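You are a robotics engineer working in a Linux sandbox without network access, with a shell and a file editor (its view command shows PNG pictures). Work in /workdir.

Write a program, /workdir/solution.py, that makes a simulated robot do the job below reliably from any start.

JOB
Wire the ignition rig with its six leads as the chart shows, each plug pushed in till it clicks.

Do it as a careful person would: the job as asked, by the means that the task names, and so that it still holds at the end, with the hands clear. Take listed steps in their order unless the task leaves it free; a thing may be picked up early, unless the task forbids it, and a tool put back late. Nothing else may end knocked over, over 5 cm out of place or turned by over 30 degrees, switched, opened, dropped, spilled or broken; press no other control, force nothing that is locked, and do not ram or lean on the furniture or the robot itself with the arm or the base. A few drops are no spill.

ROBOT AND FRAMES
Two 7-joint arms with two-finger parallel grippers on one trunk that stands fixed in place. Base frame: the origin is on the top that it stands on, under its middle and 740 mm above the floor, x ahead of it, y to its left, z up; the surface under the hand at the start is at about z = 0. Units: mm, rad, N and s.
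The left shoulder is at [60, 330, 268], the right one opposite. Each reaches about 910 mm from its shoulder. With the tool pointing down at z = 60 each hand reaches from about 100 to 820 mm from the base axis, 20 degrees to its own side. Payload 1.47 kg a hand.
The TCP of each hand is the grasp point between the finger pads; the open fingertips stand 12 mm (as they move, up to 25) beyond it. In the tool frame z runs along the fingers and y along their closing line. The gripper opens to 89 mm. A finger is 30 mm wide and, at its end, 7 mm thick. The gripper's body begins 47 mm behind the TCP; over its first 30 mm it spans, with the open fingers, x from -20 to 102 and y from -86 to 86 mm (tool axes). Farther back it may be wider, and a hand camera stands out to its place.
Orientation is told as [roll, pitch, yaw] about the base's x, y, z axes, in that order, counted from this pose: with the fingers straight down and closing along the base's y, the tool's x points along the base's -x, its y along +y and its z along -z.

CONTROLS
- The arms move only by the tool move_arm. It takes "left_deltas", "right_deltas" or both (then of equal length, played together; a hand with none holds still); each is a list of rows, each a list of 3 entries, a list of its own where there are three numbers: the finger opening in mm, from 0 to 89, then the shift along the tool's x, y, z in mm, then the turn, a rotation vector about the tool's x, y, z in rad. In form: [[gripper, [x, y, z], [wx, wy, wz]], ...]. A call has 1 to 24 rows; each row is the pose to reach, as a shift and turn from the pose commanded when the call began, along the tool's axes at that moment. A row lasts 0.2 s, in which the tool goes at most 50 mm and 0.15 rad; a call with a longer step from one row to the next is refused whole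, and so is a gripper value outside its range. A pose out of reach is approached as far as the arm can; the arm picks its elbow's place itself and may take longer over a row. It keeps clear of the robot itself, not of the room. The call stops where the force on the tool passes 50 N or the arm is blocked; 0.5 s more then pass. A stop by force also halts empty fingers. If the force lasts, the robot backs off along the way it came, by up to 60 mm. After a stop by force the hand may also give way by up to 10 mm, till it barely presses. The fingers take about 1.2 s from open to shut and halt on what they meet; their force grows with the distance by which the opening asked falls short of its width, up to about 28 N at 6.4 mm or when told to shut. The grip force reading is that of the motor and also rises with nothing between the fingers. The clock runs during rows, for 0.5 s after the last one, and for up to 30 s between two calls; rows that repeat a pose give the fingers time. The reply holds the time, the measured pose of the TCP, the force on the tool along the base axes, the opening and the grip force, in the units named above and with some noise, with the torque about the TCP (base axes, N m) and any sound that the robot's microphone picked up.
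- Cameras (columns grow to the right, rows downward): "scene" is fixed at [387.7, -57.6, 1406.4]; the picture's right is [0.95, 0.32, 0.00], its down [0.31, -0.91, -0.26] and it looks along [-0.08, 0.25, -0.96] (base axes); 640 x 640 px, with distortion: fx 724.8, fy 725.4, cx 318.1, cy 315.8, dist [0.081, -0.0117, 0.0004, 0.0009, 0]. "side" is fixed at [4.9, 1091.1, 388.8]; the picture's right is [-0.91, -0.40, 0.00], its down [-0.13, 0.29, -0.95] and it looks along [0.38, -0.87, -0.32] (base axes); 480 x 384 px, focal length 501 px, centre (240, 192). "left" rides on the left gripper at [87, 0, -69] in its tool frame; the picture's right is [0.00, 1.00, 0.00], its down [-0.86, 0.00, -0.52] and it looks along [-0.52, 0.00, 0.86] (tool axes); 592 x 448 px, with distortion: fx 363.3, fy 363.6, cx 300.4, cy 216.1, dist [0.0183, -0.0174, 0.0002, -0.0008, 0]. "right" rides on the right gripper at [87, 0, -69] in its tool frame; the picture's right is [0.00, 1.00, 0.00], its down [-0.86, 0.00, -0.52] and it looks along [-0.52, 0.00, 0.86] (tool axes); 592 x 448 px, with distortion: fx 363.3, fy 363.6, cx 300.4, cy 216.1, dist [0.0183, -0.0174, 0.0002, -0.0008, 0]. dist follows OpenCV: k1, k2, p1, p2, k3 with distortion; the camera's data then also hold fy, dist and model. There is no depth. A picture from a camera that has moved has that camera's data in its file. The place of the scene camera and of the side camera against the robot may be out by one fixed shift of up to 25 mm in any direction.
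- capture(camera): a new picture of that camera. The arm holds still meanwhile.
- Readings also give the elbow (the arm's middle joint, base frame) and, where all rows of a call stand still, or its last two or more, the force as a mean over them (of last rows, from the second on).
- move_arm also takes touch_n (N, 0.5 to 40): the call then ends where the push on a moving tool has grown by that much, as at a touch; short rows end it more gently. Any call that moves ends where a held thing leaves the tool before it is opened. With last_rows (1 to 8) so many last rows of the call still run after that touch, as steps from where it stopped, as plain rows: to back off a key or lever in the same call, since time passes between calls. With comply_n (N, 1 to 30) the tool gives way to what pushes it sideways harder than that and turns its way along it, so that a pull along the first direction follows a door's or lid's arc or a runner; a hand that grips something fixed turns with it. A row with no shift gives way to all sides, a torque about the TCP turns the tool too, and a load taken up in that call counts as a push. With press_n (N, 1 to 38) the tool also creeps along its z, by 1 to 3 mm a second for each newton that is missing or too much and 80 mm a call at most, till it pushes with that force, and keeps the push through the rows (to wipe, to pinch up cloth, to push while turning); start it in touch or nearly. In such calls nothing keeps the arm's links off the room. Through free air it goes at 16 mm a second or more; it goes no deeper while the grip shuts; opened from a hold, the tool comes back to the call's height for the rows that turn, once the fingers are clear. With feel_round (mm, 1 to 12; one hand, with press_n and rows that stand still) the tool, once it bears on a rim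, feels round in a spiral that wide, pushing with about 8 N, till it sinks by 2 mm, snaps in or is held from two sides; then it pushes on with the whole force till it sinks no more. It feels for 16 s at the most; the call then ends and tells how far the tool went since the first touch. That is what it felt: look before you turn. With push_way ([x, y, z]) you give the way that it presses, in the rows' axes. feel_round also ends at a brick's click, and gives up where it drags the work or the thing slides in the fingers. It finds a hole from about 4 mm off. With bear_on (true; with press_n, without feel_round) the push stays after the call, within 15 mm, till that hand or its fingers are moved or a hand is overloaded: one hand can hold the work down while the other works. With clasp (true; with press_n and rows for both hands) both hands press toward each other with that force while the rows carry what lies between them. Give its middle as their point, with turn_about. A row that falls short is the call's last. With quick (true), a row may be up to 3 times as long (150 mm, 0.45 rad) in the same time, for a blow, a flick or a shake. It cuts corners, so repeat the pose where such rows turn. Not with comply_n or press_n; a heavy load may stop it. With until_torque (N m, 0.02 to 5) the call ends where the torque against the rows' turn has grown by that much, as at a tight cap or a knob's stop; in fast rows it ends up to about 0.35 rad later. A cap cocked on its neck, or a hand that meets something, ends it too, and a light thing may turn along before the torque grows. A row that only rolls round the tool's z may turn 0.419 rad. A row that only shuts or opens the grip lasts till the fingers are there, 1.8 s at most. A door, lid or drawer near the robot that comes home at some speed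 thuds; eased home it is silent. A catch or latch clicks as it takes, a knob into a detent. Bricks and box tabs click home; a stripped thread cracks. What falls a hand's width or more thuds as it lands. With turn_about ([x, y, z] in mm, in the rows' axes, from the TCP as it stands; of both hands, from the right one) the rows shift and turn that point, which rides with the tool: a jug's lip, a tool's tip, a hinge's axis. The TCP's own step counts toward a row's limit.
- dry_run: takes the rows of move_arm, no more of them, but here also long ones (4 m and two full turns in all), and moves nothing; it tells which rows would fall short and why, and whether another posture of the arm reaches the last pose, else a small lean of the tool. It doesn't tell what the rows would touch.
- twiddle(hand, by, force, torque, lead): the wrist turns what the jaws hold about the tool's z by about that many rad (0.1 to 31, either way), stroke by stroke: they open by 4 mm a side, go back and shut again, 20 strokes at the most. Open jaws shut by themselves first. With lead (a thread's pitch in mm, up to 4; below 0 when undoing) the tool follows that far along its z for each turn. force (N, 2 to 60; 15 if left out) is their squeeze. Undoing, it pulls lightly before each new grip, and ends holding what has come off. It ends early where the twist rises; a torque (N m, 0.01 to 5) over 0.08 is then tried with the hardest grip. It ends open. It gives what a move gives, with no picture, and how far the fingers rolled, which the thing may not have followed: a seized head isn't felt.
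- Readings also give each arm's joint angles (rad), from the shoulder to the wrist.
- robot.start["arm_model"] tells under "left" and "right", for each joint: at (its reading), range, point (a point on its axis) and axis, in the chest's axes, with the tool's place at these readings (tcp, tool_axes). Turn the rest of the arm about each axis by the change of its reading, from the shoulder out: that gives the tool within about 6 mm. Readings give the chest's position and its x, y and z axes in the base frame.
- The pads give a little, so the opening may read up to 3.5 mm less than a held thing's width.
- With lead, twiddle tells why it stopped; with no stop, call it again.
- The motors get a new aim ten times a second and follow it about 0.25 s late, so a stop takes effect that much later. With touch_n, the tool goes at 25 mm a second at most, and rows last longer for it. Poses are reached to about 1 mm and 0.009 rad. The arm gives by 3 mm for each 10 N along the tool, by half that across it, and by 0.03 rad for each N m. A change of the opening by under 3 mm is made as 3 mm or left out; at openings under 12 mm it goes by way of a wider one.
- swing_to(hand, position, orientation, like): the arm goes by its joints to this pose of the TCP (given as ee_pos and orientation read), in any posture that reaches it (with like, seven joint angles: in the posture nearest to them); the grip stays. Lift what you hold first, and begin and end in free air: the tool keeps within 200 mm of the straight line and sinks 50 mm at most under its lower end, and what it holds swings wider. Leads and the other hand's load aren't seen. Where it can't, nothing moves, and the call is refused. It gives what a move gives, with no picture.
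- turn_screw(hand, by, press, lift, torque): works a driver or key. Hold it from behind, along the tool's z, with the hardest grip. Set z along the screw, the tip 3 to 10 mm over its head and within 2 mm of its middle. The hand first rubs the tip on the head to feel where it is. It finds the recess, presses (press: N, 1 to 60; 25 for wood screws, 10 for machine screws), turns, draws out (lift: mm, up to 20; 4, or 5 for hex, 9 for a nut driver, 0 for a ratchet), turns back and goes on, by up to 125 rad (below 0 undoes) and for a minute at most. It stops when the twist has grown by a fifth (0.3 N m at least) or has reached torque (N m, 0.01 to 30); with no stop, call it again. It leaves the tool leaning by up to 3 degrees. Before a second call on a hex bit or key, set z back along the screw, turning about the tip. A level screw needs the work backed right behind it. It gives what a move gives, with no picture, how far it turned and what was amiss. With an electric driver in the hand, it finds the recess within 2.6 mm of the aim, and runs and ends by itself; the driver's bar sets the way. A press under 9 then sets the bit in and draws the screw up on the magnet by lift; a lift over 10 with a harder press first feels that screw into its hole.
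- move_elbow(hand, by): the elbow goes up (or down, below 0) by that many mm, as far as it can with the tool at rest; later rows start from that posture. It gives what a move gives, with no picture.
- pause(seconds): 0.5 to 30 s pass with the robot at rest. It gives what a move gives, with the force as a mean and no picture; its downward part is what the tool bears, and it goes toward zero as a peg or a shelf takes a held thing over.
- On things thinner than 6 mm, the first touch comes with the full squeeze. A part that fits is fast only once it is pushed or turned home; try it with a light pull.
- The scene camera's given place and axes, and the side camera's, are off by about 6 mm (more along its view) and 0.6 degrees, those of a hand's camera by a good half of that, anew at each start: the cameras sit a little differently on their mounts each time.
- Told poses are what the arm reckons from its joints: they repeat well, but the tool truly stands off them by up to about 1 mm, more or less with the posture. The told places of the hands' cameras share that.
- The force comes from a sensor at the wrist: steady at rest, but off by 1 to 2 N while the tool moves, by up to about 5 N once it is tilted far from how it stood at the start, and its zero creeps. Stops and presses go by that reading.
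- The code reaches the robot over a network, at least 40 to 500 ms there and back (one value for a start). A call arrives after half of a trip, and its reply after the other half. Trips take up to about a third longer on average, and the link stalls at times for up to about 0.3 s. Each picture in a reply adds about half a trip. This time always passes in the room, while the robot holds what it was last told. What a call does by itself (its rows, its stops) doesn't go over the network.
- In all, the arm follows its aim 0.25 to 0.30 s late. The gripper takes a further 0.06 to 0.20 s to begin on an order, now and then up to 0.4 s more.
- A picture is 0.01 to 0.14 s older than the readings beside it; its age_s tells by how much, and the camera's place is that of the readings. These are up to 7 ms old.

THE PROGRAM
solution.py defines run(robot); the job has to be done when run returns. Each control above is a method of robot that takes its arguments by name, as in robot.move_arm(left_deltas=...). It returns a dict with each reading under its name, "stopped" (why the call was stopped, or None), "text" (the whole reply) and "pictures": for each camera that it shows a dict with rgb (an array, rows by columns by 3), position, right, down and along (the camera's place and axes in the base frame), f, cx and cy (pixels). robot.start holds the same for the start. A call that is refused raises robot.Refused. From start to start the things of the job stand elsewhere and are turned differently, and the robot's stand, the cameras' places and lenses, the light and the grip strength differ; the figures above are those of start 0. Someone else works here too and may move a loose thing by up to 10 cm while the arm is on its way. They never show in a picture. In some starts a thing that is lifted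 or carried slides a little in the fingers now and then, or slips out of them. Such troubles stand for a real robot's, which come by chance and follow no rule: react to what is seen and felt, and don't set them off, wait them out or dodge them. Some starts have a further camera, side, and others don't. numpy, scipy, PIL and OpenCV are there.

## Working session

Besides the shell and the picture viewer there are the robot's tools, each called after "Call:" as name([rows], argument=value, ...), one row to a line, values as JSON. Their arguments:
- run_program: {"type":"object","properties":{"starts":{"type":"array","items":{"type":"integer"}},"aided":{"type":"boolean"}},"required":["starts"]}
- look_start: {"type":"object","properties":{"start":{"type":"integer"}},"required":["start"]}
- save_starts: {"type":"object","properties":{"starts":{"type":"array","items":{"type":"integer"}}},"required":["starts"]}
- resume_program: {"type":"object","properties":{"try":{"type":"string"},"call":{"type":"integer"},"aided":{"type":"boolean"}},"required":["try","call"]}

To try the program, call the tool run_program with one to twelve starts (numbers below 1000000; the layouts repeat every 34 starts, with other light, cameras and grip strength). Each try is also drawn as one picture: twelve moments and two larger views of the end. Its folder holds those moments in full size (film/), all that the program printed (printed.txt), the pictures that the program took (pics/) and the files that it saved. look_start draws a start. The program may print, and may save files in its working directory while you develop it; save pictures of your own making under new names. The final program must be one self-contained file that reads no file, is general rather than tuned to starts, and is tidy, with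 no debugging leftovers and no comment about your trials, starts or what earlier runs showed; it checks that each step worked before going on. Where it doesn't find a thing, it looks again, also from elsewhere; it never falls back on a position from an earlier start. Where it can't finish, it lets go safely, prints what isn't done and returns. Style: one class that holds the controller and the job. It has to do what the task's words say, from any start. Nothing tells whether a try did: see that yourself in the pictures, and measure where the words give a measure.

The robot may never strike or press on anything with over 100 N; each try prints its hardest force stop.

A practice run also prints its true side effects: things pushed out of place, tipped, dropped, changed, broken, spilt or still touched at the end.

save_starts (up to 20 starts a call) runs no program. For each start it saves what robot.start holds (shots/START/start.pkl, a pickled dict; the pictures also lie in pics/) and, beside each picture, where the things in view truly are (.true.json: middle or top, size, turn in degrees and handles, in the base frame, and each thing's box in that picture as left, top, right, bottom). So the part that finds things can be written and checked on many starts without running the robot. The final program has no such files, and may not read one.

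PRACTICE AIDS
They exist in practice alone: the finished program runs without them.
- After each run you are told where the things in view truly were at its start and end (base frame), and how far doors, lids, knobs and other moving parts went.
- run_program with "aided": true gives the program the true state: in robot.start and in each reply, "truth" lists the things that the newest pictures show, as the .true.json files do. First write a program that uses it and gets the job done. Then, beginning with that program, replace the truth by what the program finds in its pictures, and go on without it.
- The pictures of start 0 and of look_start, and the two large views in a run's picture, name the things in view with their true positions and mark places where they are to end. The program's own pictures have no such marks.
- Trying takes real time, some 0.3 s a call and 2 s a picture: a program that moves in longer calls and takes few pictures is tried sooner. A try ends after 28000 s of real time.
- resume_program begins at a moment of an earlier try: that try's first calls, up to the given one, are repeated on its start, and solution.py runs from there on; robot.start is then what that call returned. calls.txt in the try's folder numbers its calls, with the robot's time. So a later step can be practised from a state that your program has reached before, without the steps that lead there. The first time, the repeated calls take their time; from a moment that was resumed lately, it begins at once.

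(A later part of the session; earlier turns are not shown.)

```bash
cd /workdir; cat src/p8_hand.py
```

```text
    # ------------------------------------------------- taking and plugging in

    def plug_in_hand(self, hand, hold):
        """The front and the frame of the held plug, as the hand stands now."""
        position, tool = self.pose(hand)
        frame = tool @ hold.tool.T
        return position - frame @ hold.tcp, frame

    def goal_frame(self, plan, hold):
        """The held plug's frame at the plan's goal."""
        return self.tipped(hold.frame, plan.goal, plan.twist, 1.0)

    def get_ready(self, plans):
        """Takes a hand to the start of the best plan that the robot can follow, and returns that plan."""
        plans, trips = sorted(plans, key=lambda plan: plan.cost), 0
        while plans and trips < 6:
            hand, hold, q = plans[0].hand, plans[0].hold, plans[0].q
            alike = [plan for plan in plans if plan.hand == hand and plan.hold is hold and abs(plan.q - q).max() < 0.3]
            plans = [plan for plan in plans if not self.holds(alike, plan)]
            plan = alike[0]; self.note("plan", hand, plan.plug.colour, self.to_rig(plan.plug.front).round(), "to", plan.goal.socket or self.to_rig(plan.goal.front).round(), "slant %.0f lean %.0f twist %.0f back %.0f height %.0f cost %.1f (hold %.1f)" % (*np.degrees([hold.slant, np.arcsin(hold.frame[2, 2]), plan.twist]), hold.back, plan.goal.height, plan.cost, hold.cost))  #DBG
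            if not self.use(hand) or not (self.calibrated(hand) or self.calibrate([hand])):
                trips += 1
                continue
            if self.opening[hand] != hold.opening:
                self.grip(hand, hold.opening)
            arrived = self.travel(hand, q, self.approach(hold, 100))
            trips += 1 if arrived else 0.4
            for plan in alike if arrived else ():
                path = [self.approach(hold, distance) for distance in (50, 0, 40)]
                path += list(zip(*self.carry(hold, plan.goal, plan.twist, 12)))
                if self.in_reach(hand, path + list(zip(*self.visit(hold, plan.goal, plan.twist)))):
                    return plan
        return None

    def close_on(self, plan):
        """Goes down to a plug, looking at it again on the way, and shuts the fingers on it.

        Returns the hold as it came out, or None."""
        hand, plug, hold = plan.hand, plan.plug, plan.hold
        views = [self.capture(hand)]
        for distance in (45, 14):
            if self.move(hand, self.approach(hold, distance), step=15, touch_n=8):
                return None
            if not hold.on_cord:
                views.append(self.capture(hand))
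                seen = self.settled(views, self.fit_plug(views, plug.colour, plug.front, plug.axis, trust=(3, 0.15)))
                self.note("   seen", distance, (seen.front - plug.front) @ hold.frame, np.degrees(seen.axis @ hold.frame[:, 1:]), "support %.2f" % seen.support, seen.views, "pic", self.shots)  #DBG
                if seen.support < 0.45 or np.linalg.norm(seen.front - plan.plug.front) > 8:
                    return None
                plug, hold = seen, self.hold_on(seen, hold.slant, hold.frame[:, 1], hold.back)
        self.move(hand, self.approach(hold, 14))
        self.move(hand, self.approach(hold, 0), step=2.5, touch_n=5)
        self.note("   at plug", self.pose(hand)[0] - self.approach(hold, 0)[0], self.force(hand))  #DBG
        position = self.pose(hand)[0]
        if np.linalg.norm(position - self.approach(hold, 0)[0]) > 3:
            return None
        hold.tcp = (position - hold.front) @ hold.frame * [1, 1, 0]
        self.grip(hand, 0.0)
        self.note("   width", self.state[hand + "_gripper_width"], self.state[hand + "_grasp_force"])  #DBG
        return hold if self.gripping(hand, hold) else None

    def gripping(self, hand, hold):
        low, high = (1.5, 7) if hold.on_cord else (10.5, 15.5)
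        return low < self.state[hand + "_gripper_width"] < high

    def see_hold(self, hand, hold, colour):
        """A picture of the held plug, with how far it shows the pin's tip from its reckoned place.

        If the plug has plainly slid in the fingers, the hold is set to match."""
        view, pin = self.capture(hand), PIN_LENGTH[colour]
        front, frame = self.plug_in_hand(hand, hold)
        # The width between the fingers tells whether they lie on flats or on corners of the plug.
        roll = np.pi / 8 - np.arccos(np.clip(self.state[hand + "_gripper_width"] / (2 * CORNER_RADIUS), 0.93, 1))
        axis, flat = frame[:, 0], self.turn(roll * frame[:, 0]) @ frame[:, 2]
        still = self.fit_plug([view], colour, front, axis, flat, (0.5, 0.02))
        slid = max((self.fit_plug([view], colour, front + slide * axis, axis, flat, (3, 0.2)) for slide in (0, 4, -4)),
                   key=lambda fit: fit.support - 0.02 * np.linalg.norm(fit.front - front))
        miss, slide = (fit.front - front + pin * (fit.axis - axis) for fit in (still, slid))
        T = [t for t in self.truth if "plug" in t["name"]]; c = front + frame[:, 0] * (PIN_LENGTH[colour] - BOOT_END) / 2; T = [t for t in T if np.linalg.norm(t["centre"] - c) < 15]  #DBG
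        self.note("   in hand", miss @ frame, "%.2f" % still.support, slide @ frame, np.degrees(slid.axis @ frame[:, 1:]).round(), "%.2f" % slid.support, self.state[hand + "_gripper_width"], "pic", self.shots, *[("truth", (t["centre"] - c) @ frame, t.get("tilt")) for t in T])  #DBG
        import pickle; pickle.dump((view.name, front, frame, colour, self.mount, self.rig, T), open("hand_%03d.pkl" % self.shots, "wb"))  #DBG
        view.miss = miss * (still.support > 0.5)
        if slid.support > max(0.6, still.support + 0.03) and np.linalg.norm(slide) > 3.5:
            position, tool = self.pose(hand)
            frame = self.turn(np.cross(axis, slid.axis)) @ frame
            hold.tool, hold.tcp, view.miss = frame.T @ tool, (position - slid.front) @ frame, np.zeros(3)
            self.note("   SLID")  #DBG
        return view

    def sight_socket(self, views, socket):
        """A socket's mouth as the marks round it place it in these pictures."""
        marks = [mark for mark in self.rig_marks().values()
                 if np.hypot(*np.subtract(mark[0][:2], SOCKETS[socket])) < 70]
        found = [(view, self.from_rig(mark[0]), self.find_mark(view, mark, 4)) for view in views for mark in marks]
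        found = [sighting for sighting in found if sighting[2] is not None]

        def misses(shift):
            errors = [self.project(view, place + shift) - pixel for view, place, pixel in found]
            return np.concatenate(errors + [shift / 1.2])

        fit = least_squares(misses, np.zeros(3), loss="cauchy")
        self.note("   socket", fit.x, len(found))  #DBG
        return self.mouth(socket) + fit.x

    def rise(self, views, mouth, colour):
        """How high over a socket's mouth these pictures show a plug's body; nan if they can't tell."""
        views = [view for view in views if self.unit(self.placed(view)[0] - mouth)[2] < 0.85]
        if not views:
            return np.nan
        fits = [self.fit_plug(views, colour, mouth + height * UP, -UP, trust=(4, 0.02),
                              bounds=lambda front, axis: 3 * (front - mouth)[:2]) for height in (0, 3, 7, 12)]
        fit = max(fits, key=lambda fit: fit.support - 0.01 * abs(fit.front - mouth)[2])
        self.note("   rise", fit.front - mouth, "%.2f" % fit.support, fit.views, "pic", getattr(self, "shots", 0), [(t["centre"] - mouth).round(1) for t in getattr(self, "truth", []) if "plug" in t["name"] and np.linalg.norm((t["centre"] - mouth)[:2]) < 8])  #DBG
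        return fit.front[2] - mouth[2] if fit.support > 0.55 else np.nan

    def circling(self, plan, hold, mouth, radius, heights):
        """The hand's poses that take the pin's tip round a socket's axis at these heights over its mouth,
        eight to a turn, and as far out as there is room."""
        hand, pin, frame = plan.hand, PIN_LENGTH[plan.plug.colour], self.goal_frame(plan, hold)
        rings = np.linspace(0, radius, 8)[:, None, None] * self.heading(np.arange(len(heights)) * np.pi / 4)
        tips = mouth + rings + np.outer(heights, UP)
        positions, tool = self.hand_at(hold, tips + pin * UP, frame)
        tools = np.broadcast_to(tool, tips.shape + (3,))
        points, radii = solids = self.solids(plan.plug)
        free = np.isfinite(self.tightness(positions[:, :, None], tools[:, :, None], 2 * CORNER_RADIUS + 3, solids, ()))
        beside = np.linalg.norm(points[:, :2] - tips[:, :, None, :2], axis=-1) - radii
        free &= ((beside > CORNER_RADIUS + 2) | (points[:, 2] + radii < tips[:, :, None, 2] - 0.2)).all(-1)
        q, reached = self.follow(hand, np.tile(self.joints(hand), free.shape + (1,)), positions, tools, 4)
        free &= reached & (self.joint_room(hand, q) > 0.03) & (self.clearance(hand, q, LEAVE_OPEN) > 5)
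        widest = np.logical_and.accumulate(free[1:]).sum(0)
        self.note("   circling", widest)  #DBG
        return [(position, tool) for position in positions[widest, np.arange(len(heights))]]

    def come_down(self, plan, hold, radius):
        """Brings the pin down to just over its socket; returns the mouth as seen and the pin's error, or None.

        It circles on the way, so that cords slip off the plug's face, and at last sweeps low cords aside:
        a cord between the plug and its socket would keep it from going home."""
        hand, colour, socket = plan.hand, plan.plug.colour, plan.goal.socket

        def over(mouth, height):
            return self.hand_at(hold, mouth + (PIN_LENGTH[colour] + height) * UP, self.goal_frame(plan, hold))

        views = [self.see_hold(hand, hold, colour)]
        for height in (45, 8):
            if height < 45:
                self.play(hand, self.circling(plan, hold, self.mouth(socket), radius, np.linspace(45, 8, 24)), touch_n=6)
            self.move(hand, over(self.mouth(socket), height), step=10, touch_n=6)
            if np.linalg.norm(self.pose(hand)[0] - over(self.mouth(socket), height)[0]) > 6:
                return None
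            if not self.gripping(hand, hold):
                return None
            views.append(self.see_hold(hand, hold, colour))
        mouth, miss = self.sight_socket(views, socket), views[-1].miss
        self.play(hand, [over(mouth - miss, 2)] + self.circling(plan, hold, mouth - miss, radius, np.full(9, 2.0)),
                  touch_n=5)
        return mouth, miss

    def press(self, hand, rest, limit, lowest):
        """Pushes down in steps, giving way sideways, till a click, a force of limit or the TCP's height lowest.

        Returns the force after each step."""
        pushes = [self.force(hand) - rest]
        while ("snap" not in self.heard and pushes[-1][2] <= limit and self.pose(hand)[0][2] >= lowest
               and len(pushes) < 25):
            self.shift(hand, np.r_[np.clip(0.1 * pushes[-1][:2], -0.6, 0.6), -1.5])
            pushes.append(self.force(hand) - rest)
            self.note("   press", "%.1f" % (self.pose(hand)[0][2] - lowest), pushes[-1])  #DBG
        return np.array(pushes)[:, 2]

    def clicked_home(self, pushes):
        """Whether the plug clicked and gave way. With a cord under its face it may click, but stays hard."""
        return "snap" in self.heard and pushes[-1] < pushes.max() - 1.5

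    def feel_hole(self, hand, hold, pin, mouth, frame):
        """Sets the pin down at one place after another till it sinks; returns the force at rest, or None."""
        def over(offset, height):
            return self.hand_at(hold, mouth + frame[:, 1:] @ offset + height * UP, frame)

        def depth():
            return pin + mouth[2] - self.plug_in_hand(hand, hold)[0][2]

        for offset in PROBES:
            self.move(hand, over(offset, pin + 3.5))
            rest = self.force(hand)
            self.move(hand, over(offset, 1), step=1, touch_n=7)
            self.note("   probe", offset, "depth %.1f" % depth(), (self.force(hand) - rest) @ frame)  #DBG
            if 1.2 < depth() < 3:
                self.press(hand, rest, 11, over(offset, pin - 3)[0][2])
            if not self.gripping(hand, hold):
                break
            if depth() > 2.6 or "snap" in self.heard:
                return rest
            self.shift(hand, UP * (3.5 + depth()))
        return None

    def push_shoulder(self, hand, hold, front, pin, rest):
        """Pushes a plug that stands in its socket till its front is at this place, with the fingers' corners
        on its shoulder. That takes more force than the grip on its sides can give."""
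        tool = self.aim[hand][1]
        over = front + BODY_LENGTH * UP - tool @ [np.sign(hold.slant) * FINGER_HALF, 0, FINGER_END]
        self.grip(hand, LEAVE_OPEN)
        self.move(hand, (over + pin * UP, tool), step=6, touch_n=6)
        self.grip(hand, BOOT_OPEN)
        self.note("   shoulder width", self.state[hand + "_gripper_width"], self.force(hand) - rest)  #DBG
        self.move(hand, (over, tool), step=1, touch_n=10)
        self.note("   shoulder at %.1f" % (self.pose(hand)[0] - over)[2], self.state[hand + "_gripper_width"], self.force(hand) - rest)  #DBG
        pushes = self.press(hand, rest, 28, over[2] - 3)
        self.note("   shoulder end %.1f" % (self.pose(hand)[0] - over)[2], self.state[hand + "_gripper_width"], self.force(hand) - rest)  #DBG
        self.move(hand, self.pose(hand))
        return pushes

    def plug_in(self, plan, hold):
        """Takes the held plug down into its socket; tells whether it clicked home.

        One that won't go home is drawn out again and comes down once more, in wider circles."""
        hand, colour, pin = plan.hand, plan.plug.colour, PIN_LENGTH[plan.plug.colour]
        for radius in CIRCLES:
            sighted = self.come_down(plan, hold, radius)
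            if sighted is None:
                break
            (mouth, miss), frame = sighted, self.goal_frame(plan, hold)
            self.heard = self.heard.replace("snap", "")
            rest = self.feel_hole(hand, hold, pin, mouth - miss, frame)
            if rest is None:
                break
            pushes = self.press(hand, rest, 20, self.hand_at(hold, mouth - miss + UP, frame)[0][2])
            self.move(hand, self.pose(hand))
            if self.clicked_home(pushes):
                return True
            seat = mouth - miss + frame[:, 2] * ((self.plug_in_hand(hand, hold)[0] - mouth + miss) @ frame[:, 2])
            blocked = pushes[-1] > 20 and radius in CIRCLES[:2]
            if "snap" in self.heard or not (blocked or self.rise([self.capture(hand)], mouth, colour) > pin - 2):
                if "snap" not in self.heard and self.clicked_home(self.push_shoulder(hand, hold, seat, pin, rest)):
                    return True
                self.grip(hand, LEAVE_OPEN)
                rise = np.nan_to_num(self.rise([self.capture(hand)], mouth, colour))
                if "snap" in self.heard and (rise < HOME_WITHIN or radius == CIRCLES[-1]):
                    return True
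                self.move(hand, self.hand_at(hold, seat + max(rise, 1) * UP, frame), step=4, touch_n=5)
                self.grip(hand, 0.0)
            self.note("   AGAIN", "snap" in self.heard)  #DBG
            if not self.gripping(hand, hold):
                break
            self.draw_out(hand, pin + 45)
        return False

    def draw_out(self, hand, height):
        """Lifts the held plug straight up. If it comes out of a socket, its pop is no cause for alarm."""
        heard = self.heard
        self.shift(hand, height * UP, step=5)
        self.heard = heard

    def lay_down(self, plan, hold):
        """Lowers the held plug to its new place on the table; tells whether it got there."""
        position, tool = self.hand_at(hold, plan.goal.front, self.goal_frame(plan, hold))
        if not self.move(plan.hand, (position + 12 * UP, tool), step=10, touch_n=6):
            self.move(plan.hand, (position, tool), step=3, touch_n=4)
        return self.pose(plan.hand)[0][2] < position[2] + 15

    def way_up(self, hand):
        """The poses that lift the hand clear. It turns its fingers down as far as it can: cords slide off them."""
        position, tool = self.aim[hand]
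        tipping = self.unit(np.cross(tool[:, 2], -UP)) * np.arccos(np.clip(-tool[2, 2], -1, 1))
        heights = np.maximum(position[2] + np.array([20, 40, 60]), [115, 145, CLEAR_HEIGHT])
        for share in (0.9, 0.5, 0.0):
            tools = [tool] + 2 * [self.turn(share * tipping) @ tool]
            ends = [self.aim[hand]] + [(np.r_[position[:2], z], axes) for z, axes in zip(heights, tools)]
            poses = [pose for start, end in zip(ends, ends[1:]) for pose in self.line(start, end, 10, 0.07)]
            positions, tools = map(np.array, zip(*poses))
            _, room, gap = self.rehearse(hand, self.joints(hand)[None], positions[None], tools[None], LEAVE_OPEN)
            if room[0] > 0.03 and gap[0] > 2:
                break
        return poses

    def withdraw(self, hand):
        """Opens the fingers and takes the hand back along them and then up.

        Where a cord has caught on the hand, it sinks, moves or turns aside and tries again."""
        if self.opening[hand] != LEAVE_OPEN:
            self.grip(hand, LEAVE_OPEN)
        self.shift(hand, -30 * self.aim[hand][1][:, 2], step=10, touch_n=6)
        stop, (position, tool) = self.play(hand, self.way_up(hand), touch_n=4), self.aim[hand]
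        place, side = np.r_[position[:2], max(position[2] - 60, 115)], self.unit(tool[:, 1] * [1, 1, 0])
        for along, across, spin in ESCAPES:
            if stop in (None, "fell short"):
                return
            self.note("   CAUGHT", along, across, spin, self.aim[hand][0])  #DBG
            aside = place + along * np.cross(side, UP) + across * side
            self.move(hand, (place, tool), (aside, self.turn(spin * UP) @ tool), step=10, touch_n=5)
            stop = self.play(hand, self.way_up(hand), touch_n=5)
        if stop:
            self.play(hand, self.way_up(hand))

    def carry_out(self, plan):
        """Takes a plug to its goal, or else puts it back; returns the place to look at next."""
        hand, socket = plan.hand, plan.goal.socket
        hold = self.close_on(plan)
        if hold is None:
            self.failures.append(self.approach(plan.hold, 0))
            self.grip(hand, plan.hold.opening)
            self.move(hand, self.approach(plan.hold, 45), step=10, touch_n=6)
            self.withdraw(hand)
            return plan.plug.front
        self.seated.pop(socket, None)
        self.draw_out(hand, 20)
        way = [self.aim[hand], self.approach(hold, 40), *zip(*self.carry(hold, plan.goal, plan.twist, 12))]
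        if plan.goal.detour:
            self.move(hand, *way, step=15, touch_n=7)
        done = not self.move(hand, *way[-1 if plan.goal.detour else 1:], step=15) and self.gripping(hand, hold)
        done = done and (self.plug_in(plan, hold) if socket else self.lay_down(plan, hold))
        self.note("RESULT", socket, bool(done), self.state[hand + "_gripper_width"])  #DBG
        if not done and self.gripping(hand, hold) and not self.opening[hand]:
            position, tool = self.aim[hand]
            self.failures.append((position, tool))
            here = np.argmin([np.linalg.norm(position - place) + 100 * np.linalg.norm(tool - axes)
                              for place, axes in way])
            self.shift(hand, UP * max(way[here][0][2] - position[2], 0), step=10)
            if not self.move(hand, *way[here::-1], step=15):
                self.move(hand, self.approach(hold, 2), step=5, touch_n=4)
        place, fellow = self.pose(hand)[0], self.fellow(plan.plug)
        self.withdraw(hand)
        moved = (plan.plug, fellow) if plan.goal.detour else (plan.plug,)
        self.loose = [plug for plug in self.loose if not self.holds(moved, plug)]
        if done and socket:
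            self.seated[socket] = Item(colour=plan.plug.colour, front=self.mouth(socket), axis=-UP, tail=plan.plug.tail)
        other = fellow.front if fellow and not (done and socket and self.circuit[socket] in self.seated) else plan.plug.front
        return (place + (plan.goal.spot if plan.goal.detour else other)) / 2
```

```bash
cd /workdir; cat src/p9_job.py src/run.py src/p6_look.py
```

```text
    # ------------------------------------------------------------- the job

    def find_rig(self):
        views = [self.make_view(name, picture) for name, picture in self.robot.start["pictures"].items()]
        self.rig = max((self.search_rig(view) for view in views), key=lambda found: found[0])[1]
        self.parked = {hand: self.parking(hand) for hand in HANDS}
        return self.calibrate(HANDS)

    def wires(self):
        """The chart's wires as (colour, socket, socket), or None if it can't be read."""
        for y, rise in ((0, 1.0), (70, 0.7), (-70, 0.7), (0, 1.6)):
            views = self.look(self.from_rig([240, y, 135]), self.from_rig([-1, 0, rise]) - self.rig[:3], 420)
            for i in range(len(views)):
                score, chart = self.find_chart(views[i:] + views[:i])
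                posts = self.read_chart(views, chart) if score > 0.6 else None
                self.note("chart", score, chart, posts)  #DBG
                if posts:
                    self.chart = chart
                    return [("orange", post, number) for number, post in sorted(posts.items())] + [
                        ("red", "battery", "3V"), ("blue", "switch", "SW")]
        return None

    def fellow(self, plug):
        """The plug at the other end of this one's cord, if that is known."""
        for cord in self.cords:
            if self.holds(cord.ends, plug):
                return cord.ends[cord.ends[0] is plug]
        return None

    def candidates(self, wire, anywhere=False):
        """The loose plugs that may go into the wire's next socket."""
        colour, *sockets = wire
        plugs = [plug for plug in self.loose if plug.colour == colour]
        begun = [self.seated[socket] for socket in sockets if socket in self.seated]
        if colour != "orange":
            return plugs
        if not begun:
            return [plug for plug in plugs if self.holds(plugs, self.fellow(plug))
                    and (anywhere or self.to_rig(plug.front)[1] * SOCKETS[sockets[0]][1] > 0)]
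        single = [plug for plug in plugs if self.fellow(plug) is None]
        count = len(plugs) + sum(plug.colour == colour for plug in self.seated.values())
        if len(single) == 1 and count == PLUG_COUNT[colour] and self.fellow(begun[0]) is None:
            return single
        return [plug for plug in plugs if self.fellow(plug) is begun[0]]

    def search(self, wire):
        """Looks round the rig, at the wire's end of it first, till it finds a plug for the wire."""
        side = np.sign(SOCKETS[wire[1]][1])
        places = [(60, 310), (-130, 260), (0, 160), (170, 260), (-190, 130), (-60, 460), (150, 460), (0, 0),
                  (60, -310), (-130, -260), (-280, 300), (-220, 0), (0, -160), (170, -260)]
        for x, y in places if wire[0] == "orange" else [places[1], places[0]] + places[2:]:
            if self.candidates(wire):
                return self.candidates(wire)
            self.survey(self.from_rig([x, side * y, 0]))
        return self.candidates(wire, anywhere=True)

    def standing(self, socket):
        """The plugs that stand in a socket without being home."""
        return [plug for plug in self.loose
                if np.linalg.norm(plug.front - self.mouth(socket)) < 15 and plug.axis[2] < -0.9]

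    def wire_up(self, wire):
        """Plugs both ends of a lead in, as far as it can."""
        for attempt in range(10):
            empty = [socket for socket in wire[1:] if socket not in self.seated]
            if not empty:
                break
            socket = max(empty, key=lambda socket: len(self.standing(socket)))
            plugs = self.standing(socket) or self.search(wire)
            plan = next(filter(None, map(self.get_ready, self.choices(plugs, socket, stuck=attempt == 6))), None)
            if plan is None:
                self.note("NO PLAN", wire, len(plugs))  #DBG
                break
            if plan.goal.spot is not None:
                self.spent[socket].append(plan.goal.spot)
            self.survey(self.carry_out(plan) * [1, 1, 0.5])
            if "pop" in self.heard:
                self.inspect()

    def inspect(self):
        """Looks the seated plugs over from above and, while one that was heard to pop isn't found, from the side."""
        for y in (100, -100):
            self.survey(self.from_rig([-25, y, 40]))
        rises = {socket: [] for socket in self.seated}
        for y, toward in ((100, (-1, 0, 0.9)), (-100, (-1, 0, 0.9)), (90, (0, 1, 0.9)), (-90, (0, -1, 0.9))):
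            if "pop" not in self.heard:
                return
            views = self.look(self.from_rig([-25, y, 55]), self.from_rig(toward) - self.rig[:3], 270)
            self.check_seats(views)
            for socket, plug in self.seated.items():
                if self.in_sight(views, self.middle(plug)):
                    rises[socket].append(self.rise(views, self.sight_socket(views, socket), plug.colour))
        lifted = [(min((rise for rise in rises[socket] if not np.isnan(rise)), default=0), socket)
                  for socket in self.seated]
        self.note("   LIFTED", lifted)  #DBG
        for rise, socket in sorted(lifted, reverse=True)[:self.heard.count("pop")]:
            if rise > 2.5:
                self.loose.append(self.seated.pop(socket))
                self.loose[-1].front = self.mouth(socket) + rise * UP
        self.heard = ""

    def work(self):
        if not self.find_rig():
            return print("Not done: the rig wasn't found.")
        wires = self.wires()
        if wires is None:
            return print("Not done: the chart couldn't be read.")
        wires.sort(key=lambda wire: (-np.sign(SOCKETS[wire[1]][1]), wire[0] != "orange", abs(SOCKETS[wire[1]][1])))
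        self.circuit = {one: other for wire in wires for one, other in itertools.permutations(wire[1:])}
        for _ in range(4):
            for wire in wires:
                self.wire_up(wire)
            self.inspect()
            if len(self.seated) == len(self.circuit):
                break
        for hand in HANDS:
            self.park(hand)
        print(*["."] * 60, sep="\n")  #DBG
        for colour, first, second in wires:
            if first not in self.seated or second not in self.seated:
                print(f"Not done: the {colour} lead from {first} to {second}.")


def run(robot):
    Wiring(robot).work()
    # ------------------------------------------------------------- looking

    def capture(self, camera):
        self.shots = getattr(self, "shots", 0) + 1  #DBG
        reply = self.robot.capture(camera=camera)
        self.truth = reply.get("truth", [])  #DBG
        self.heard += reply.get("heard", "")
        return self.make_view(camera, reply["pictures"][camera])

    def use(self, hand):
        """Makes this the working hand, with the other one out of its way."""
        if not self.park(HANDS[hand == "left"]):
            return False
        self.active = hand
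        return True

    def look_plans(self, target, toward, distance):
        """Ways to take three pictures of a place from about this direction, the easiest first."""
        first, second = self.across(toward)
        offsets = np.array([(0, 0)] + [(r * np.cos(a), r * np.sin(a)) for r in (110, 220) for a in np.arange(6) * np.pi / 3])
        offsets, rolls = np.repeat(offsets, 8, 0), np.tile(np.arange(8) * np.pi / 4, len(offsets))
        corners = rolls[:, None] + np.arange(3) * 2 * np.pi / 3
        spread = offsets[:, None] + 75 * self.heading(corners)[..., :2]
        eyes = target + distance * toward + spread @ [first, second]
        down = (self.heading(rolls)[:, :2] @ [first, second])[:, None]
        along = self.unit(self.unit(target - eyes) + 0.1 * down)
        right = self.unit(np.cross(down, along))
        tools = np.stack([right, np.cross(along, right), along], -1) @ CAMERA_AXES
        positions = eyes - tools @ CAMERA_IN_TOOL
        plans = []
        for hand in HANDS:
            q, index = self.postures(hand, positions[:, 0], tools[:, 0])
            other = self.parked[HANDS[hand == "left"]]
            _, room, gap = self.rehearse(hand, q, positions[index], tools[index], WIDE_OPEN, True, other)
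            cost = (np.linalg.norm(offsets[index], axis=1) / 110 + 0.3 * np.linalg.norm(q - self.joints(hand), axis=1)
                    + 1.5 * (hand != self.active) + 3 * np.maximum(0.4 - room, 0) + np.maximum(50 - gap, 0) / 25)
            plans += [Item(hand=hand, q=q[i], poses=list(zip(positions[index[i]], tools[index[i]])), cost=cost[i])
                      for i in np.flatnonzero((room > 0.08) & (gap > 15))]
        return sorted(plans, key=lambda plan: plan.cost)

    def look(self, target, toward=UP, distance=350.0, hands=HANDS):
        """Pictures of a place from one of the hands; none if it can't be seen."""
        plans = self.look_plans(np.asarray(target, float), self.unit(toward), distance)
        for plan in [plan for plan in plans if plan.hand in hands][:12:3]:
            hand = plan.hand
            self.note("look", hand, self.to_rig(target).round(), "cost %.1f" % plan.cost)  #DBG
            if not self.use(hand) or not self.travel(hand, plan.q, plan.poses[0]):
                continue
            if self.opening[hand] != WIDE_OPEN:
                self.grip(hand, WIDE_OPEN)
            views = [self.capture(hand)]
            for pose in plan.poses[1:]:
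                if self.glide(hand, pose):
                    views.append(self.capture(hand))
            if len(views) > 1:
                self.refine(views)
                return views
        return []

    def calibrate(self, hands):
        """Looks at the rig, to know where it stands as this hand's camera sees it."""
        for place in ((0, 0, 40), (-30, 90, 40), (-30, -90, 40)):
            views, before = self.look(self.from_rig(place), distance=310, hands=hands), (self.rig, self.mount)
            if views and not self.sightings:
                self.rig = max((self.search_rig(view) for view in views), key=lambda found: found[0])[1]
            for reach in (22, 6, 2):
                sightings = list(filter(None, (self.sight_marks(view, reach) for view in views)))
                self.fit_rig(self.sightings + sightings)
            self.note("rig", self.rig, [len(seen.places) for seen in sightings], self.mount)  #DBG
            if sum(len(seen.places) for seen in sightings) > 22:
                self.sightings += sightings
                return True
            self.rig, self.mount = before
        return False

    def calibrated(self, hand):
        """The number of pictures that the mount of this hand's camera is fitted to."""
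        return sum(seen.view.name == hand for seen in self.sightings)

    def refine(self, views):
        """Betters the calibration with further pictures, till there are plenty."""
        if views and 0 < self.calibrated(views[0].name) < 30:
            sightings = filter(None, (self.sight_marks(view, 4) for view in views))
            self.sightings += [seen for seen in sightings if len(seen.places) > 2]
            self.fit_rig(self.sightings)
            self.note("   refined", self.rig * [1, 1, 1, 1000], self.mount[views[0].name] * [1, 1, 1, 1000, 1000, 1000])  #DBG

    def in_sight(self, views, point):
        """Whether two of the pictures or more would show a thing at this point."""
        around = point + 18 * np.r_[np.eye(3)[:2], -np.eye(3)[:2]]
        return sum(self.sample(self.colour_maps(view, "orange").known, self.project(view, around)).min() > 0.5
                   for view in views) >= 2

    def survey(self, target, toward=UP):
        """Looks at a place and brings what is known of the plugs and cords there up to date."""
        views = self.look(target, toward)
        if views and not self.calibrated(views[0].name) and not self.calibrate([views[0].name]):
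            return []
        if views:
            self.take_stock(views)
        return views

    def check_seats(self, views):
        """Strikes off the seated plugs that these pictures show to be gone, and a pop for each."""
        for socket, plug in list(self.seated.items()):
            fit = self.fit_plug(views, plug.colour, plug.front, plug.axis, trust=(3, 0.05))
            bare = sum(self.find_mark(view, self.rig_marks()[socket], 2, 0.7) is not None for view in views)
            if fit.views: self.note("   seated", socket, fit.front - plug.front, "%.2f" % fit.support, fit.views, bare)  #DBG
            if (bare > 1 and fit.support < 0.5) or (fit.views > 1 and fit.support < 0.2):
                self.note("   GONE", socket)  #DBG
                del self.seated[socket]
                self.heard = self.heard.replace("pop", "", 1)

    def take_stock(self, views):
        """Finds the loose plugs and the cords in these pictures; what they can't show stays as it was known."""
        self.check_seats(views)
        found = [plug for colour in PIN_LENGTH for plug in self.find_plugs(views, colour)
                 if self.in_sight(views, self.middle(plug))]
        for (index, plug), old in itertools.product(enumerate(found), self.loose):
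            if plug.colour == old.colour and np.linalg.norm(plug.front - old.front) < 6 and plug.axis @ old.axis > 0.98:
                vars(old).update(vars(plug))
                found[index] = old
        self.loose = found + [old for old in self.loose if not self.in_sight(views, self.middle(old))
                              and all(np.linalg.norm(self.middle(old) - self.middle(new)) > 12 for new in found)]
        joined = [(plug, self.seated[self.circuit[socket]]) for socket, plug in self.seated.items()
                  if self.circuit[socket] in self.seated]
        ends = [plug for socket, plug in self.seated.items() if self.circuit[socket] not in self.seated]
        cords = [cord for plug, other in joined if self.in_sight(views, self.middle(plug))
                 for cord in self.trace_cord(views, plug, [other])]
        for plug in ends + found:
            if self.in_sight(views, self.middle(plug)):
                others = [other for other in self.loose + ends if other is not plug and other.colour == plug.colour]
                cords += self.trace_cord(views, plug, others)
        for cord in self.cords:
            cord.score *= 0.8 if any(self.in_sight(views, self.middle(end)) for end in cord.ends) else 1
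        known = self.loose + list(self.seated.values())
        cords += [cord for cord in self.cords if all(self.holds(known, end) for end in cord.ends)]
        self.cords = []
        for cord in sorted(cords, key=lambda cord: -cord.score):
            if cord.score > 0.3 and not any(self.holds(other.ends, end) for other in self.cords for end in cord.ends):
                self.cords.append(cord)
        for plug in found: self.note("   plug", plug.colour, self.to_rig(plug.front).round(1), "az %.0f pitch %.0f" % (np.degrees(np.arctan2(plug.axis[1], plug.axis[0]) - self.rig[3]), np.degrees(np.arcsin(-plug.axis[2]))), "support %.2f" % plug.support)  #DBG
        for cord in self.cords: self.note("   cord", [self.to_rig(end.front).round() for end in cord.ends], "score %.2f top %.0f" % (cord.score, cord.points[:, 2].max()))  #DBG
        import pickle; pickle.dump((self.rig, self.mount, self.chart, self.loose, self.seated, self.cords, {h: self.joints(h) for h in HANDS}, self.circuit, self.failures, self.spent), open("stock_%03d.pkl" % self.shots, "wb"))  #DBG

    @staticmethod
    def holds(things, thing):
        return any(thing is other for other in things)
```

```bash
cd /workdir; cat src/p7_plan.py src/p4_cords.py
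```

```text
    # ------------------------------------------------------------ planning

    def solids(self, without=None):
        """The rig and the plugs as points, with a radius for each."""
        def slab(x0, x1, y0, y1, z, step=6):
            xs, ys = (np.linspace(a, b, int((b - a) / step) + 2) for a, b in ((x0, x1), (y0, y1)))
            return np.array(list(itertools.product(xs, ys, [z])))

        x, y = BOARD
        rim = slab(-x, x, -y, y, BOARD_Z, 5)
        parts = [slab(-x, x, -y, y, BOARD_Z, 14), rim[(abs(rim[:, :2]) == BOARD).any(1)],
                 slab(-89, -39, -86, 86, MOUTH_Z)]
        for y in (-150, 150):
            parts += [slab(-100, -66, y - 32, y + 32, 52), slab(-66, -24, y - 32, y + 32, MOUTH_Z)]
        for post in CHART_POSTS:
            x, y = SOCKETS[post]
            cylinder = slab(CYLINDER_X - 35, CYLINDER_X + 35, y - 35, y + 35, CYLINDER_Z + 1)
            parts += [slab(x - 13, x + 13, y - 13, y + 13, MOUTH_Z),
                      cylinder[np.hypot(cylinder[:, 0] - CYLINDER_X, cylinder[:, 1] - y) < 35]]
        points = [self.from_rig(np.concatenate(parts))]
        radii = [np.zeros(len(points[0]))]
        for plug in self.loose + list(self.seated.values()):
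            if plug is not without:
                points.append(plug.front + np.array([8, -3, -9, -15, -21, -26, -34, -42])[:, None] * plug.axis)
                radii.append([2, 7, 7, 7, 7, 7, 4, 2])
        return np.concatenate(points), np.concatenate(radii)

    def hand_gaps(self, positions, tools, opening, points):
        """The distance of each of the hand's boxes from each point, for an array of poses."""
        local = np.float32((points - positions[..., None, :]) @ tools)
        x, y, z = local[..., 0], abs(local[..., 1]), local[..., 2]
        return np.stack([np.sqrt(np.maximum(np.maximum(x0 - x, x - x1), 0) ** 2
                                 + np.maximum(y - half - widens * opening / 2, 0) ** 2
                                 + np.maximum(np.maximum(z0 - z, z - z1), 0) ** 2)
                         for x0, x1, half, z0, z1, widens, _ in HAND_BOXES.tolist()], -1)

    def tightness(self, positions, tools, opening, solids, cords):
        """What it costs to have the hand at some poses, one after another; inf where it would hit something."""
        points, radii = solids
        near = np.linalg.norm(points - positions.reshape(-1, 3).mean(0), axis=1) < 260
        gaps = (self.hand_gaps(positions, tools, opening, points[near]) - radii[near, None]).min(-2, initial=99)
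        x0, x1, half, z0, z1, widens, wanted = HAND_BOXES.T
        rise_x, rise_y, rise_z = np.moveaxis(tools[..., 2, :, None], -2, 0)
        floor = (positions[..., 2:] + np.minimum(x0 * rise_x, x1 * rise_x) + np.minimum(z0 * rise_z, z1 * rise_z)
                 - (half + widens * opening / 2) * abs(rise_y))
        ease = (np.minimum(gaps, floor) / wanted).min(-2)
        cost = np.where(ease.min(-1) < 1, np.inf, 0.6 * (np.clip((4 - ease) / 3, 0, 1) ** 2).sum(-1))
        if len(cords):
            brushed = np.clip(1 - self.hand_gaps(positions, tools, opening, cords) / 10, 0, 1).max(-3)
            cost += 1.5 * np.log1p(0.08 * brushed.max(-1).sum(-1) + 0.2 * brushed[..., :2].max(-1).sum(-1))
        for position, tool in self.failures:
            alike = (np.linalg.norm(positions - position, axis=-1) < 20) & ((tools * tool).sum((-1, -2)) > 2.9)
            cost += 1.2 * alike.any(-1)
        return cost

    def cord_points(self, plug, own):
        """The points of the known cords; of this plug's own, if wanted, those away from the plug."""
        points = [np.zeros((0, 3))]
        for cord in self.cords:
            if not self.holds(cord.ends, plug):
                points.append(cord.points)
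            elif own:
                points.append(cord.points[8:] if cord.ends[0] is plug else cord.points[:-8])
        return np.concatenate(points)

    def hold_on(self, plug, slant, top, back=None):
        """A way to hold a plug. The hand leans to the side top, with the fingers at the angle slant to the
        plug and with its camera on top if that is positive; their ends begin back behind the plug's front.

        Its frame has the plug's axis and that side as its first columns;
        tool and tcp are the hand's axes and place in that frame."""
        top = self.unit(top - (top @ plug.axis) * plug.axis)
        sine, cosine, sign = np.sin(abs(slant)), np.cos(slant), np.sign(slant)
        x, z = sign * np.array([sine, cosine, 0]), np.array([cosine, -sine, 0])
        tool = np.column_stack([x, np.cross(z, x), z])
        back = back or max(21.5, 2 * FINGER_HALF * sine + 3.0)
        corners = plug.front - back * plug.axis + np.outer([0, 2 * FINGER_HALF], sine * plug.axis + cosine * top)
        ground = BOARD_Z * (abs(self.to_rig(corners)[:, :2]) < np.add(BOARD, 5)).all(1)
        depth = np.clip((corners[:, 2] - ground).min() - 0.9, 4.5, 7.5)
        return Item(slant=slant, back=back, on_cord=back > BOOT_END, front=plug.front, tool=tool,
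                    frame=np.column_stack([plug.axis, top, np.cross(plug.axis, top)]),
                    tcp=np.array([-back, -depth, 0]) - tool @ [-sign * FINGER_HALF, 0, FINGER_END])

    @staticmethod
    def hand_at(hold, front, frame):
        """The hand's pose when the plug that it holds has this one."""
        return front + frame @ hold.tcp, frame @ hold.tool

    def approach(self, hold, distances):
        """The hand's poses at these distances before it takes the plug."""
        position, tool = self.hand_at(hold, hold.front, hold.frame)
        way = self.unit(1.5 * UP - tool[:, 2])
        return position + np.multiply.outer(distances, way), np.broadcast_to(tool, np.shape(distances) + (3, 3))

    def tipped(self, frame, goal, twists, shares):
        """A plug's frame on its way to pointing down into a socket, or to lying level at another goal,
        while it turns by twists about the vertical."""
        if goal.socket:
            tipping = self.unit(np.cross(frame[:, 0], -UP)) * np.arccos(np.clip(-frame[2, 0], -1, 1))
        else:
            side = self.unit(frame[:, 2] * [1, 1, 0])
            tipping = Rotation.from_matrix(np.column_stack([np.cross(UP, side), UP, side]) @ frame.T).as_rotvec()
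        turning = self.turn(np.multiply.outer(np.multiply.outer(twists, shares), UP))
        return turning @ self.turn(np.multiply.outer(shares, tipping)) @ frame

    def goal_for(self, plug, socket, front=None):
        """Where a plug is to go, and how high it is carried there."""
        front, cords = self.mouth(socket) if socket else front, self.cord_points(plug, False)
        ends = np.array([plug.front, front + 0.1]) * [1, 1, 0]
        crossed = cords[self.rod_gap(cords * [1, 1, 0], *ends, 50) < 0, 2].max(initial=0)
        over_rig = self.box_gap(self.to_rig(np.linspace(*ends, 20))[:, :2], -np.array(BOARD), BOARD).min() < 10
        height = np.clip(crossed + 25, 110 if over_rig else 50, HIGHEST_CARRY)
        return Item(socket=socket, front=front, height=height, detour=[], spot=None)

    def carry(self, hold, goal, twists, count):
        """The hand's poses from over the plug's place to over the goal."""
        shares = np.linspace(0, 1, count + 1)
        corners = np.array([np.r_[hold.front[:2], max(goal.height, hold.front[2] + 30)], *goal.detour,
                            np.r_[goal.front[:2], goal.height]])
        fronts = np.stack([np.interp(shares, np.linspace(0, 1, len(corners)), part) for part in corners.T], -1)
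        return self.hand_at(hold, fronts, self.tipped(hold.frame, goal, twists, shares))

    def visit(self, hold, goal, twists):
        """The hand's poses down to the goal and, having let go, away from it."""
        position, tool = self.hand_at(hold, goal.front, self.tipped(hold.frame, goal, twists, np.ones(1)))
        rises, backs = np.array([[50, 25, 0, 0, 0, 40, 90], [0, 0, 0, 15, 30, 30, 30]])[..., None]
        return position + rises * UP - backs * tool[..., 2], np.repeat(tool, len(rises), -3)

    def holds_on(self, plug, slants, backs=(None,), stand_in=None):
        """The holds on a plug (or on a stand-in for it) that leave the hand room, each with its cost."""
        solids, cords, holds = self.solids(plug), self.cord_points(plug, stand_in is None), []
        plug = stand_in or plug
        side, top = self.across(plug.axis)
        rolls = [0.0] if self.middle(plug)[2] < 10 else np.radians(np.arange(-180, 180, 22.5))
        for (slant, dislike), roll in itertools.product(slants.items(), rolls):
            for rank, (back, opening) in enumerate(itertools.product(backs, (TAKE_OPEN, LEAVE_OPEN))):
                hold = self.hold_on(plug, np.radians(slant), np.cos(roll) * top + np.sin(roll) * side, back)
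                positions, tools = self.approach(hold, np.array([0, 12, 30, 60]))
                if tools[0, 2, 2] > -0.4:
                    break
                hold.opening, hold.cost = opening, dislike + 0.3 * rank + abs(tools[0, 2, 1])
                hold.cost += self.tightness(positions, tools, opening, solids, cords)
                if np.isfinite(hold.cost):
                    holds.append(hold)
                    break
        return sorted(holds, key=lambda hold: hold.cost)[:10]

    def cord_holds(self, plug):
        """Holds on a plug's cord, as if that ran on straight to the plug."""
        holds = []
        for index in (5, 9, 13, 17, 21):
            point, behind = plug.tail[index], BOOT_END + index * CORD_STEP
            axis = self.unit((plug.tail[index - 2] - plug.tail[index + 2]) * [1, 1, 0])
            for rise in (0, 3, 6):
                stand_in = Item(front=np.r_[point[:2], max(point[2] + rise, PLUG_RADIUS)] + behind * axis, axis=axis)
                slants = dict.fromkeys((90, -90), (index + rise) / 10)
                found = self.holds_on(plug, slants, [behind + FINGER_HALF], stand_in)[:4]
                holds += found
                if found:
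                    break
        return sorted(holds, key=lambda hold: hold.cost)

    def twist_costs(self, hold, plug, goal):
        """The turns about the vertical that bring the hand to the goal with room to spare, and their costs."""
        twists = np.radians(np.arange(-180, 180, 10))
        if not goal.socket:
            level = self.tipped(hold.frame, goal, 0.0, 1.0)[:, 0]
            twists = np.arctan2(np.cross(level, goal.axis)[2], level @ goal.axis) + np.array([-0.5, 0, 0.5])
        cost = self.tightness(*(part[:, :5] for part in self.visit(hold, goal, twists)), LEAVE_OPEN,
                              self.solids(plug), self.cord_points(plug, False))
        cost += 0 if goal.socket else np.array([0.5, 0, 0.5])
        twists, cost = np.r_[twists, twists - np.copysign(2 * np.pi, twists)], np.r_[cost, cost]
        cost += 0.12 * twists ** 2
        good = np.isfinite(cost) & (abs(twists) < 4.2)
        return twists[good], cost[good]

    def strain(self, hand, q, hold, goal, twists):
        """What it costs the arm to do the whole move from these postures before the plug; inf if it can't."""
        down = [np.broadcast_to(part, (len(q),) + part.shape) for part in self.approach(hold, np.array([60, 30, 0, 40]))]
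        parts = zip(down, self.carry(hold, goal, twists, 16), self.visit(hold, goal, twists))
        _, room, gap = self.rehearse(hand, q, *(np.concatenate(part, 1) for part in parts), TAKE_OPEN,
                                     other=self.parked[HANDS[hand == "left"]])
        return np.where((room > 0.05) & (gap > 3), 4 * np.maximum(0.3 - room, 0) + np.maximum(35 - gap, 0) / 20, np.inf)

    def plans(self, plug, goal, holds, ceiling=9.0, spread=1.2):
        """Ways to take a plug to a goal by one of these holds that cost about as little as the best."""
        plans = []
        for hold in holds:
            if hold.cost > ceiling:
                break
            twists, costs = self.twist_costs(hold, plug, goal)
            for hand in HANDS:
                cost = hold.cost + costs + 0.4 * (hand != self.active)
                if not (cost < ceiling).any():
                    continue
                starts = self.postures(hand, *self.approach(hold, np.array([100])))[0]
                starts = starts[self.clearance(hand, starts, TAKE_OPEN, other=self.parked[HANDS[hand == "left"]]) > 15]
                if not len(starts):
                    continue
                start, turn = np.array(list(itertools.product(range(len(starts)), np.flatnonzero(cost < ceiling)))).T
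                q, twist = starts[start], twists[turn]
                cost = cost[turn] + self.strain(hand, q, hold, goal, twist) + 0.2 * abs(q[:, 2])
                order = np.argsort(cost)
                kinds = np.c_[np.round(twist / 0.6), np.round(q[:, 6] / 3)][order]
                plans += [Item(hand=hand, plug=plug, goal=goal, hold=hold, q=q[i], twist=twist[i], cost=cost[i])
                          for i in order[np.unique(kinds, axis=0, return_index=True)[1]] if cost[i] < ceiling]
                ceiling = min([ceiling] + [plan.cost + spread for plan in plans])
        return plans

    def plug_in_plans(self, plug, socket, **limits):
        return self.plans(plug, self.goal_for(plug, socket), self.holds_on(plug, SLANTS), **limits)

    def spots(self, plug, socket):
        """Free places on the table for a socket's plug, well apart and the handiest first.

        Each is within the cord's reach and has the heading that the cord's spring gives the plug there."""
        fellow = self.seated.get(self.circuit[socket]) or self.fellow(plug)
        tied = self.holds(self.seated.values(), fellow)
        anchor = fellow.front - BOOT_END * fellow.axis if fellow else plug.tail[-1]
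        boots = self.from_rig(list(itertools.product(range(-250, 176, 25), range(-425, 426, 25), [0])))
        boots[:, 2] = PLUG_RADIUS
        reach = (boots - anchor) * [1, 1, 0]
        length = np.linalg.norm(reach, axis=1)
        bend = np.full(len(boots), 0.35) if tied else np.clip(1.35 - length / 250, 0.2, 1.2)
        side = np.sign(np.cross(plug.front - anchor, plug.axis)[2])
        axes = self.heading(np.arctan2(reach[:, 1], reach[:, 0]) + side * bend)
        fronts = boots + BOOT_END * axes
        bodies = fronts[:, None] + np.array([10, -15, -40])[:, None] * axes[:, None]
        board = self.box_gap(self.to_rig(bodies)[..., :2], -np.array(BOARD), BOARD).min(1)
        away = np.linalg.norm(fronts - plug.front, axis=1)
        shoulders = np.array([model.points[0][:2] for model in self.models.values()])
        room = np.minimum(self.room_gap(bodies).min(1) - 80,
                          np.linalg.norm(fronts[:, None, :2] - shoulders, axis=-1).min(1) - 230)
        free = (board > 25) & (room > 0) & (length < (250 if tied else 330)) & (away > 30)
        for other in self.loose:
            free &= (other is plug) | (np.linalg.norm(bodies - self.middle(other), axis=-1).min(1) > 42)
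        cost = (away / 200 + 0.2 * (1 - axes @ plug.axis) + np.maximum(60 - room, 0) / 70
                + np.maximum(190 - length, 0) / 80 + np.maximum(90 - board, 0) / 60)
        for place in self.spent[socket]:
            cost += 0.8 + 1.5 * (np.linalg.norm(fronts - place, axis=1) < 45)
        spots = []
        for i in np.argsort(cost):
            if free[i] and all(np.linalg.norm(fronts[i] - spot.front) > 45 for spot in spots):
                spots.append(Item(front=fronts[i], axis=axes[i], cost=cost[i]))
        return spots

    def shift_plans(self, plug, socket, holds):
        """Ways to lay a plug elsewhere by one of these holds, so that it can be taken to its socket from there."""
        plans, loose, cords, best = [], self.loose, self.cords, 12.0 + 0.8 * len(self.spent[socket])
        for rank, spot in enumerate(self.spots(plug, socket) if holds else ()):
            if plans and rank > 15:
                break
            goal = self.goal_for(plug, None, spot.front + 2 * UP)
            goal.axis, goal.spot = spot.axis, spot.front
            ways = self.plans(plug, goal, holds, ceiling=best - spot.cost, spread=0.6)
            if not ways:
                continue
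            self.loose = [other for other in loose if other is not plug]
            self.cords = [cord for cord in cords if not self.holds(cord.ends, plug)]
            onward = self.plug_in_plans(spot, socket, ceiling=best - spot.cost, spread=0)
            self.loose, self.cords = loose, cords
            for way in ways if onward else ():
                way.cost += spot.cost + min(plan.cost for plan in onward)
                plans.append(way)
                best = min(best, way.cost)
        return plans

    def drag_plans(self, plugs, socket):
        """Ways to draw a socket's plug into the open by its lead: the end that is plugged in already
        comes out, goes high over a free place till the other hangs down to there, and goes in again."""
        partner, plans = self.seated.get(self.circuit[socket]), []
        if partner is None:
            return plans
        plug, holds = (plugs or [partner])[0], self.holds_on(partner, SLANTS)
        spots = [spot for spot in self.spots(plug, socket) if np.linalg.norm(spot.front - plug.front) > 90]
        for spot in spots[:8]:
            goal, place = self.goal_for(partner, self.circuit[socket]), spot.front * [1, 1, 0]
            beyond = place + 90 * self.unit((place - plug.front) * [1, 1, 0])
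            goal.detour = [place + goal.height * UP, beyond + DRAG_HEIGHT * UP, place + goal.height * UP]
            goal.spot = spot.front
            for plan in self.plans(partner, goal, holds):
                plan.cost += spot.cost
                plans.append(plan)
        return plans

    def choices(self, plugs, socket, stuck):
        """Sets of plans to be tried in turn: easy ones that plug one of these plugs in, then hard ones
        and ones that lay it better first, and last, unless the work is stuck, ones that move it by its cord."""
        if stuck:
            yield self.drag_plans(plugs, socket)
        direct = [plan for plug in plugs for plan in self.plug_in_plans(plug, socket)]
        yield [plan for plan in direct if plan.cost < 3]
        yield [plan for plan in direct if plan.cost >= 3] + [
            plan for plug in plugs
            for plan in self.shift_plans(plug, socket, self.holds_on(plug, SHIFT_SLANTS, (None, 22, 14)))]
        yield [plan for plug in plugs for plan in self.shift_plans(plug, socket, self.cord_holds(plug))]
        yield self.drag_plans(plugs, socket)
    # ----------------------------------------------------------- the cords

    def cord_map(self, view, colour):
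        """A picture in which the cord of a lead with plugs of this colour is bright."""
        if (colour, "cord") not in view.maps:
            rgb = cv2.GaussianBlur(view.rgb, (0, 0), 0.8)
            r, g, b = np.moveaxis(rgb, -1, 0)
            level = cv2.GaussianBlur(rgb.mean(2), (0, 0), 12) + 25
            bright = {"orange": rgb.min(2), "red": r - np.maximum(g, b), "blue": 1.3 * (b - np.maximum(r, g))}[colour]
            view.maps[colour, "cord"] = bright, level
        return view.maps[colour, "cord"]

    def cord_evidence(self, views, colour, points, ways):
        """How clearly the pictures show a cord that runs these ways through these points, up to 1."""
        total, count = np.zeros(len(points)), np.zeros(len(points))
        for view in views:
            bright, level = self.cord_map(view, colour)
            pixels = self.project(view, points)
            width = 2.8 * view.focal[0] / np.linalg.norm(points - self.placed(view)[0], axis=1) + 1.2
            side = self.unit((self.project(view, points + ways) - pixels)[:, ::-1] * [1, -1]) * width[:, None]
            middle = self.sample(bright, pixels)
            ridge = middle - np.maximum(self.sample(bright, pixels + side), self.sample(bright, pixels - side))
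            known = self.sample(self.colour_maps(view, "orange").known, pixels) > 0.5
            total += known * (middle > 0) * np.tanh(np.maximum(ridge, 0) / (0.4 * self.sample(level, pixels, 1.0)))
            count += known
        return total / np.maximum(count, 2)

    def trace_cord(self, views, plug, others, step=CORD_STEP, beam=250):
        """Follows a plug's cord through the pictures.

        Returns, for each of the other plugs that it may lead to, an item with the two ends,
        the cord's points and a score of up to 1; the likeliest comes first.
        The plug keeps the first stretch of its cord as its tail."""
        bends = np.array([(0, 0)] + [(bend * np.cos(angle), bend * np.sin(angle))
                                     for bend, count in ((0.1, 6), (0.22, 8), (0.4, 8))
                                     for angle in np.arange(count) * 2 * np.pi / count])
        jitter = np.array(list(itertools.product((-1.2, 0, 1.2), repeat=2))) @ self.across(plug.axis)
        paths = (plug.front - BOOT_END * plug.axis + jitter)[:, None]
        ways, curls, scores = np.tile(-plug.axis, (9, 1)), np.zeros((9, 3)), np.zeros(9)
        found = {}
        for length in np.arange(step, CORD_LENGTH + 25, step):
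            side = self.unit(np.cross(ways, [0.01, 0.02, 1]))
            changes = bends @ np.stack([side, np.cross(ways, side)], 1)
            turned = self.unit((ways + 0.6 * curls)[:, None] + changes).reshape(-1, 3)
            parents = np.repeat(np.arange(len(paths)), len(bends))
            points = paths[parents, -1] + step * turned
            totals = (scores[parents] + self.cord_evidence(views, plug.colour, points, turned)
                      - 6 * (changes ** 2).sum(2).ravel() - 0.4 * np.maximum(1 - points[:, 2], 0))
            order = np.argsort(-totals)[:10 * beam]
            cells = np.round(np.c_[points[order] / 2.5, turned[order] * 3]).astype(int)
            order = order[np.sort(np.unique(cells, axis=0, return_index=True)[1])[:beam]]
            paths = np.concatenate([paths[parents[order]], points[order, None]], 1)
            ways, curls, scores = turned[order], turned[order] - ways[parents[order]], totals[order]
            if paths.shape[1] == 24:
                plug.tail = paths[0]
            for index, other in enumerate(others if length > CORD_LENGTH - 60 else ()):
                gaps = np.linalg.norm(paths[:, -1] - other.front + BOOT_END * other.axis, axis=1)
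                rest = max(CORD_LENGTH - length, 0) * self.holds(self.seated.values(), other)
                gaps = np.maximum(gaps - 0.7 * rest, 0)
                strain = (0.3 * gaps + 4 * (1 - ways @ other.axis) * (rest < 20)
                          + 0.3 * max(abs(length + rest - CORD_LENGTH) - 6, 0))
                ends = (scores - strain) * step / (length + rest / 2) - (gaps > 12)
                best = np.argmax(ends)
                if ends[best] > (found[index].score if index in found else 0.0):
                    found[index] = Item(ends=(plug, other), points=paths[best], score=float(ends[best]))
        return sorted(found.values(), key=lambda cord: -cord.score)
```

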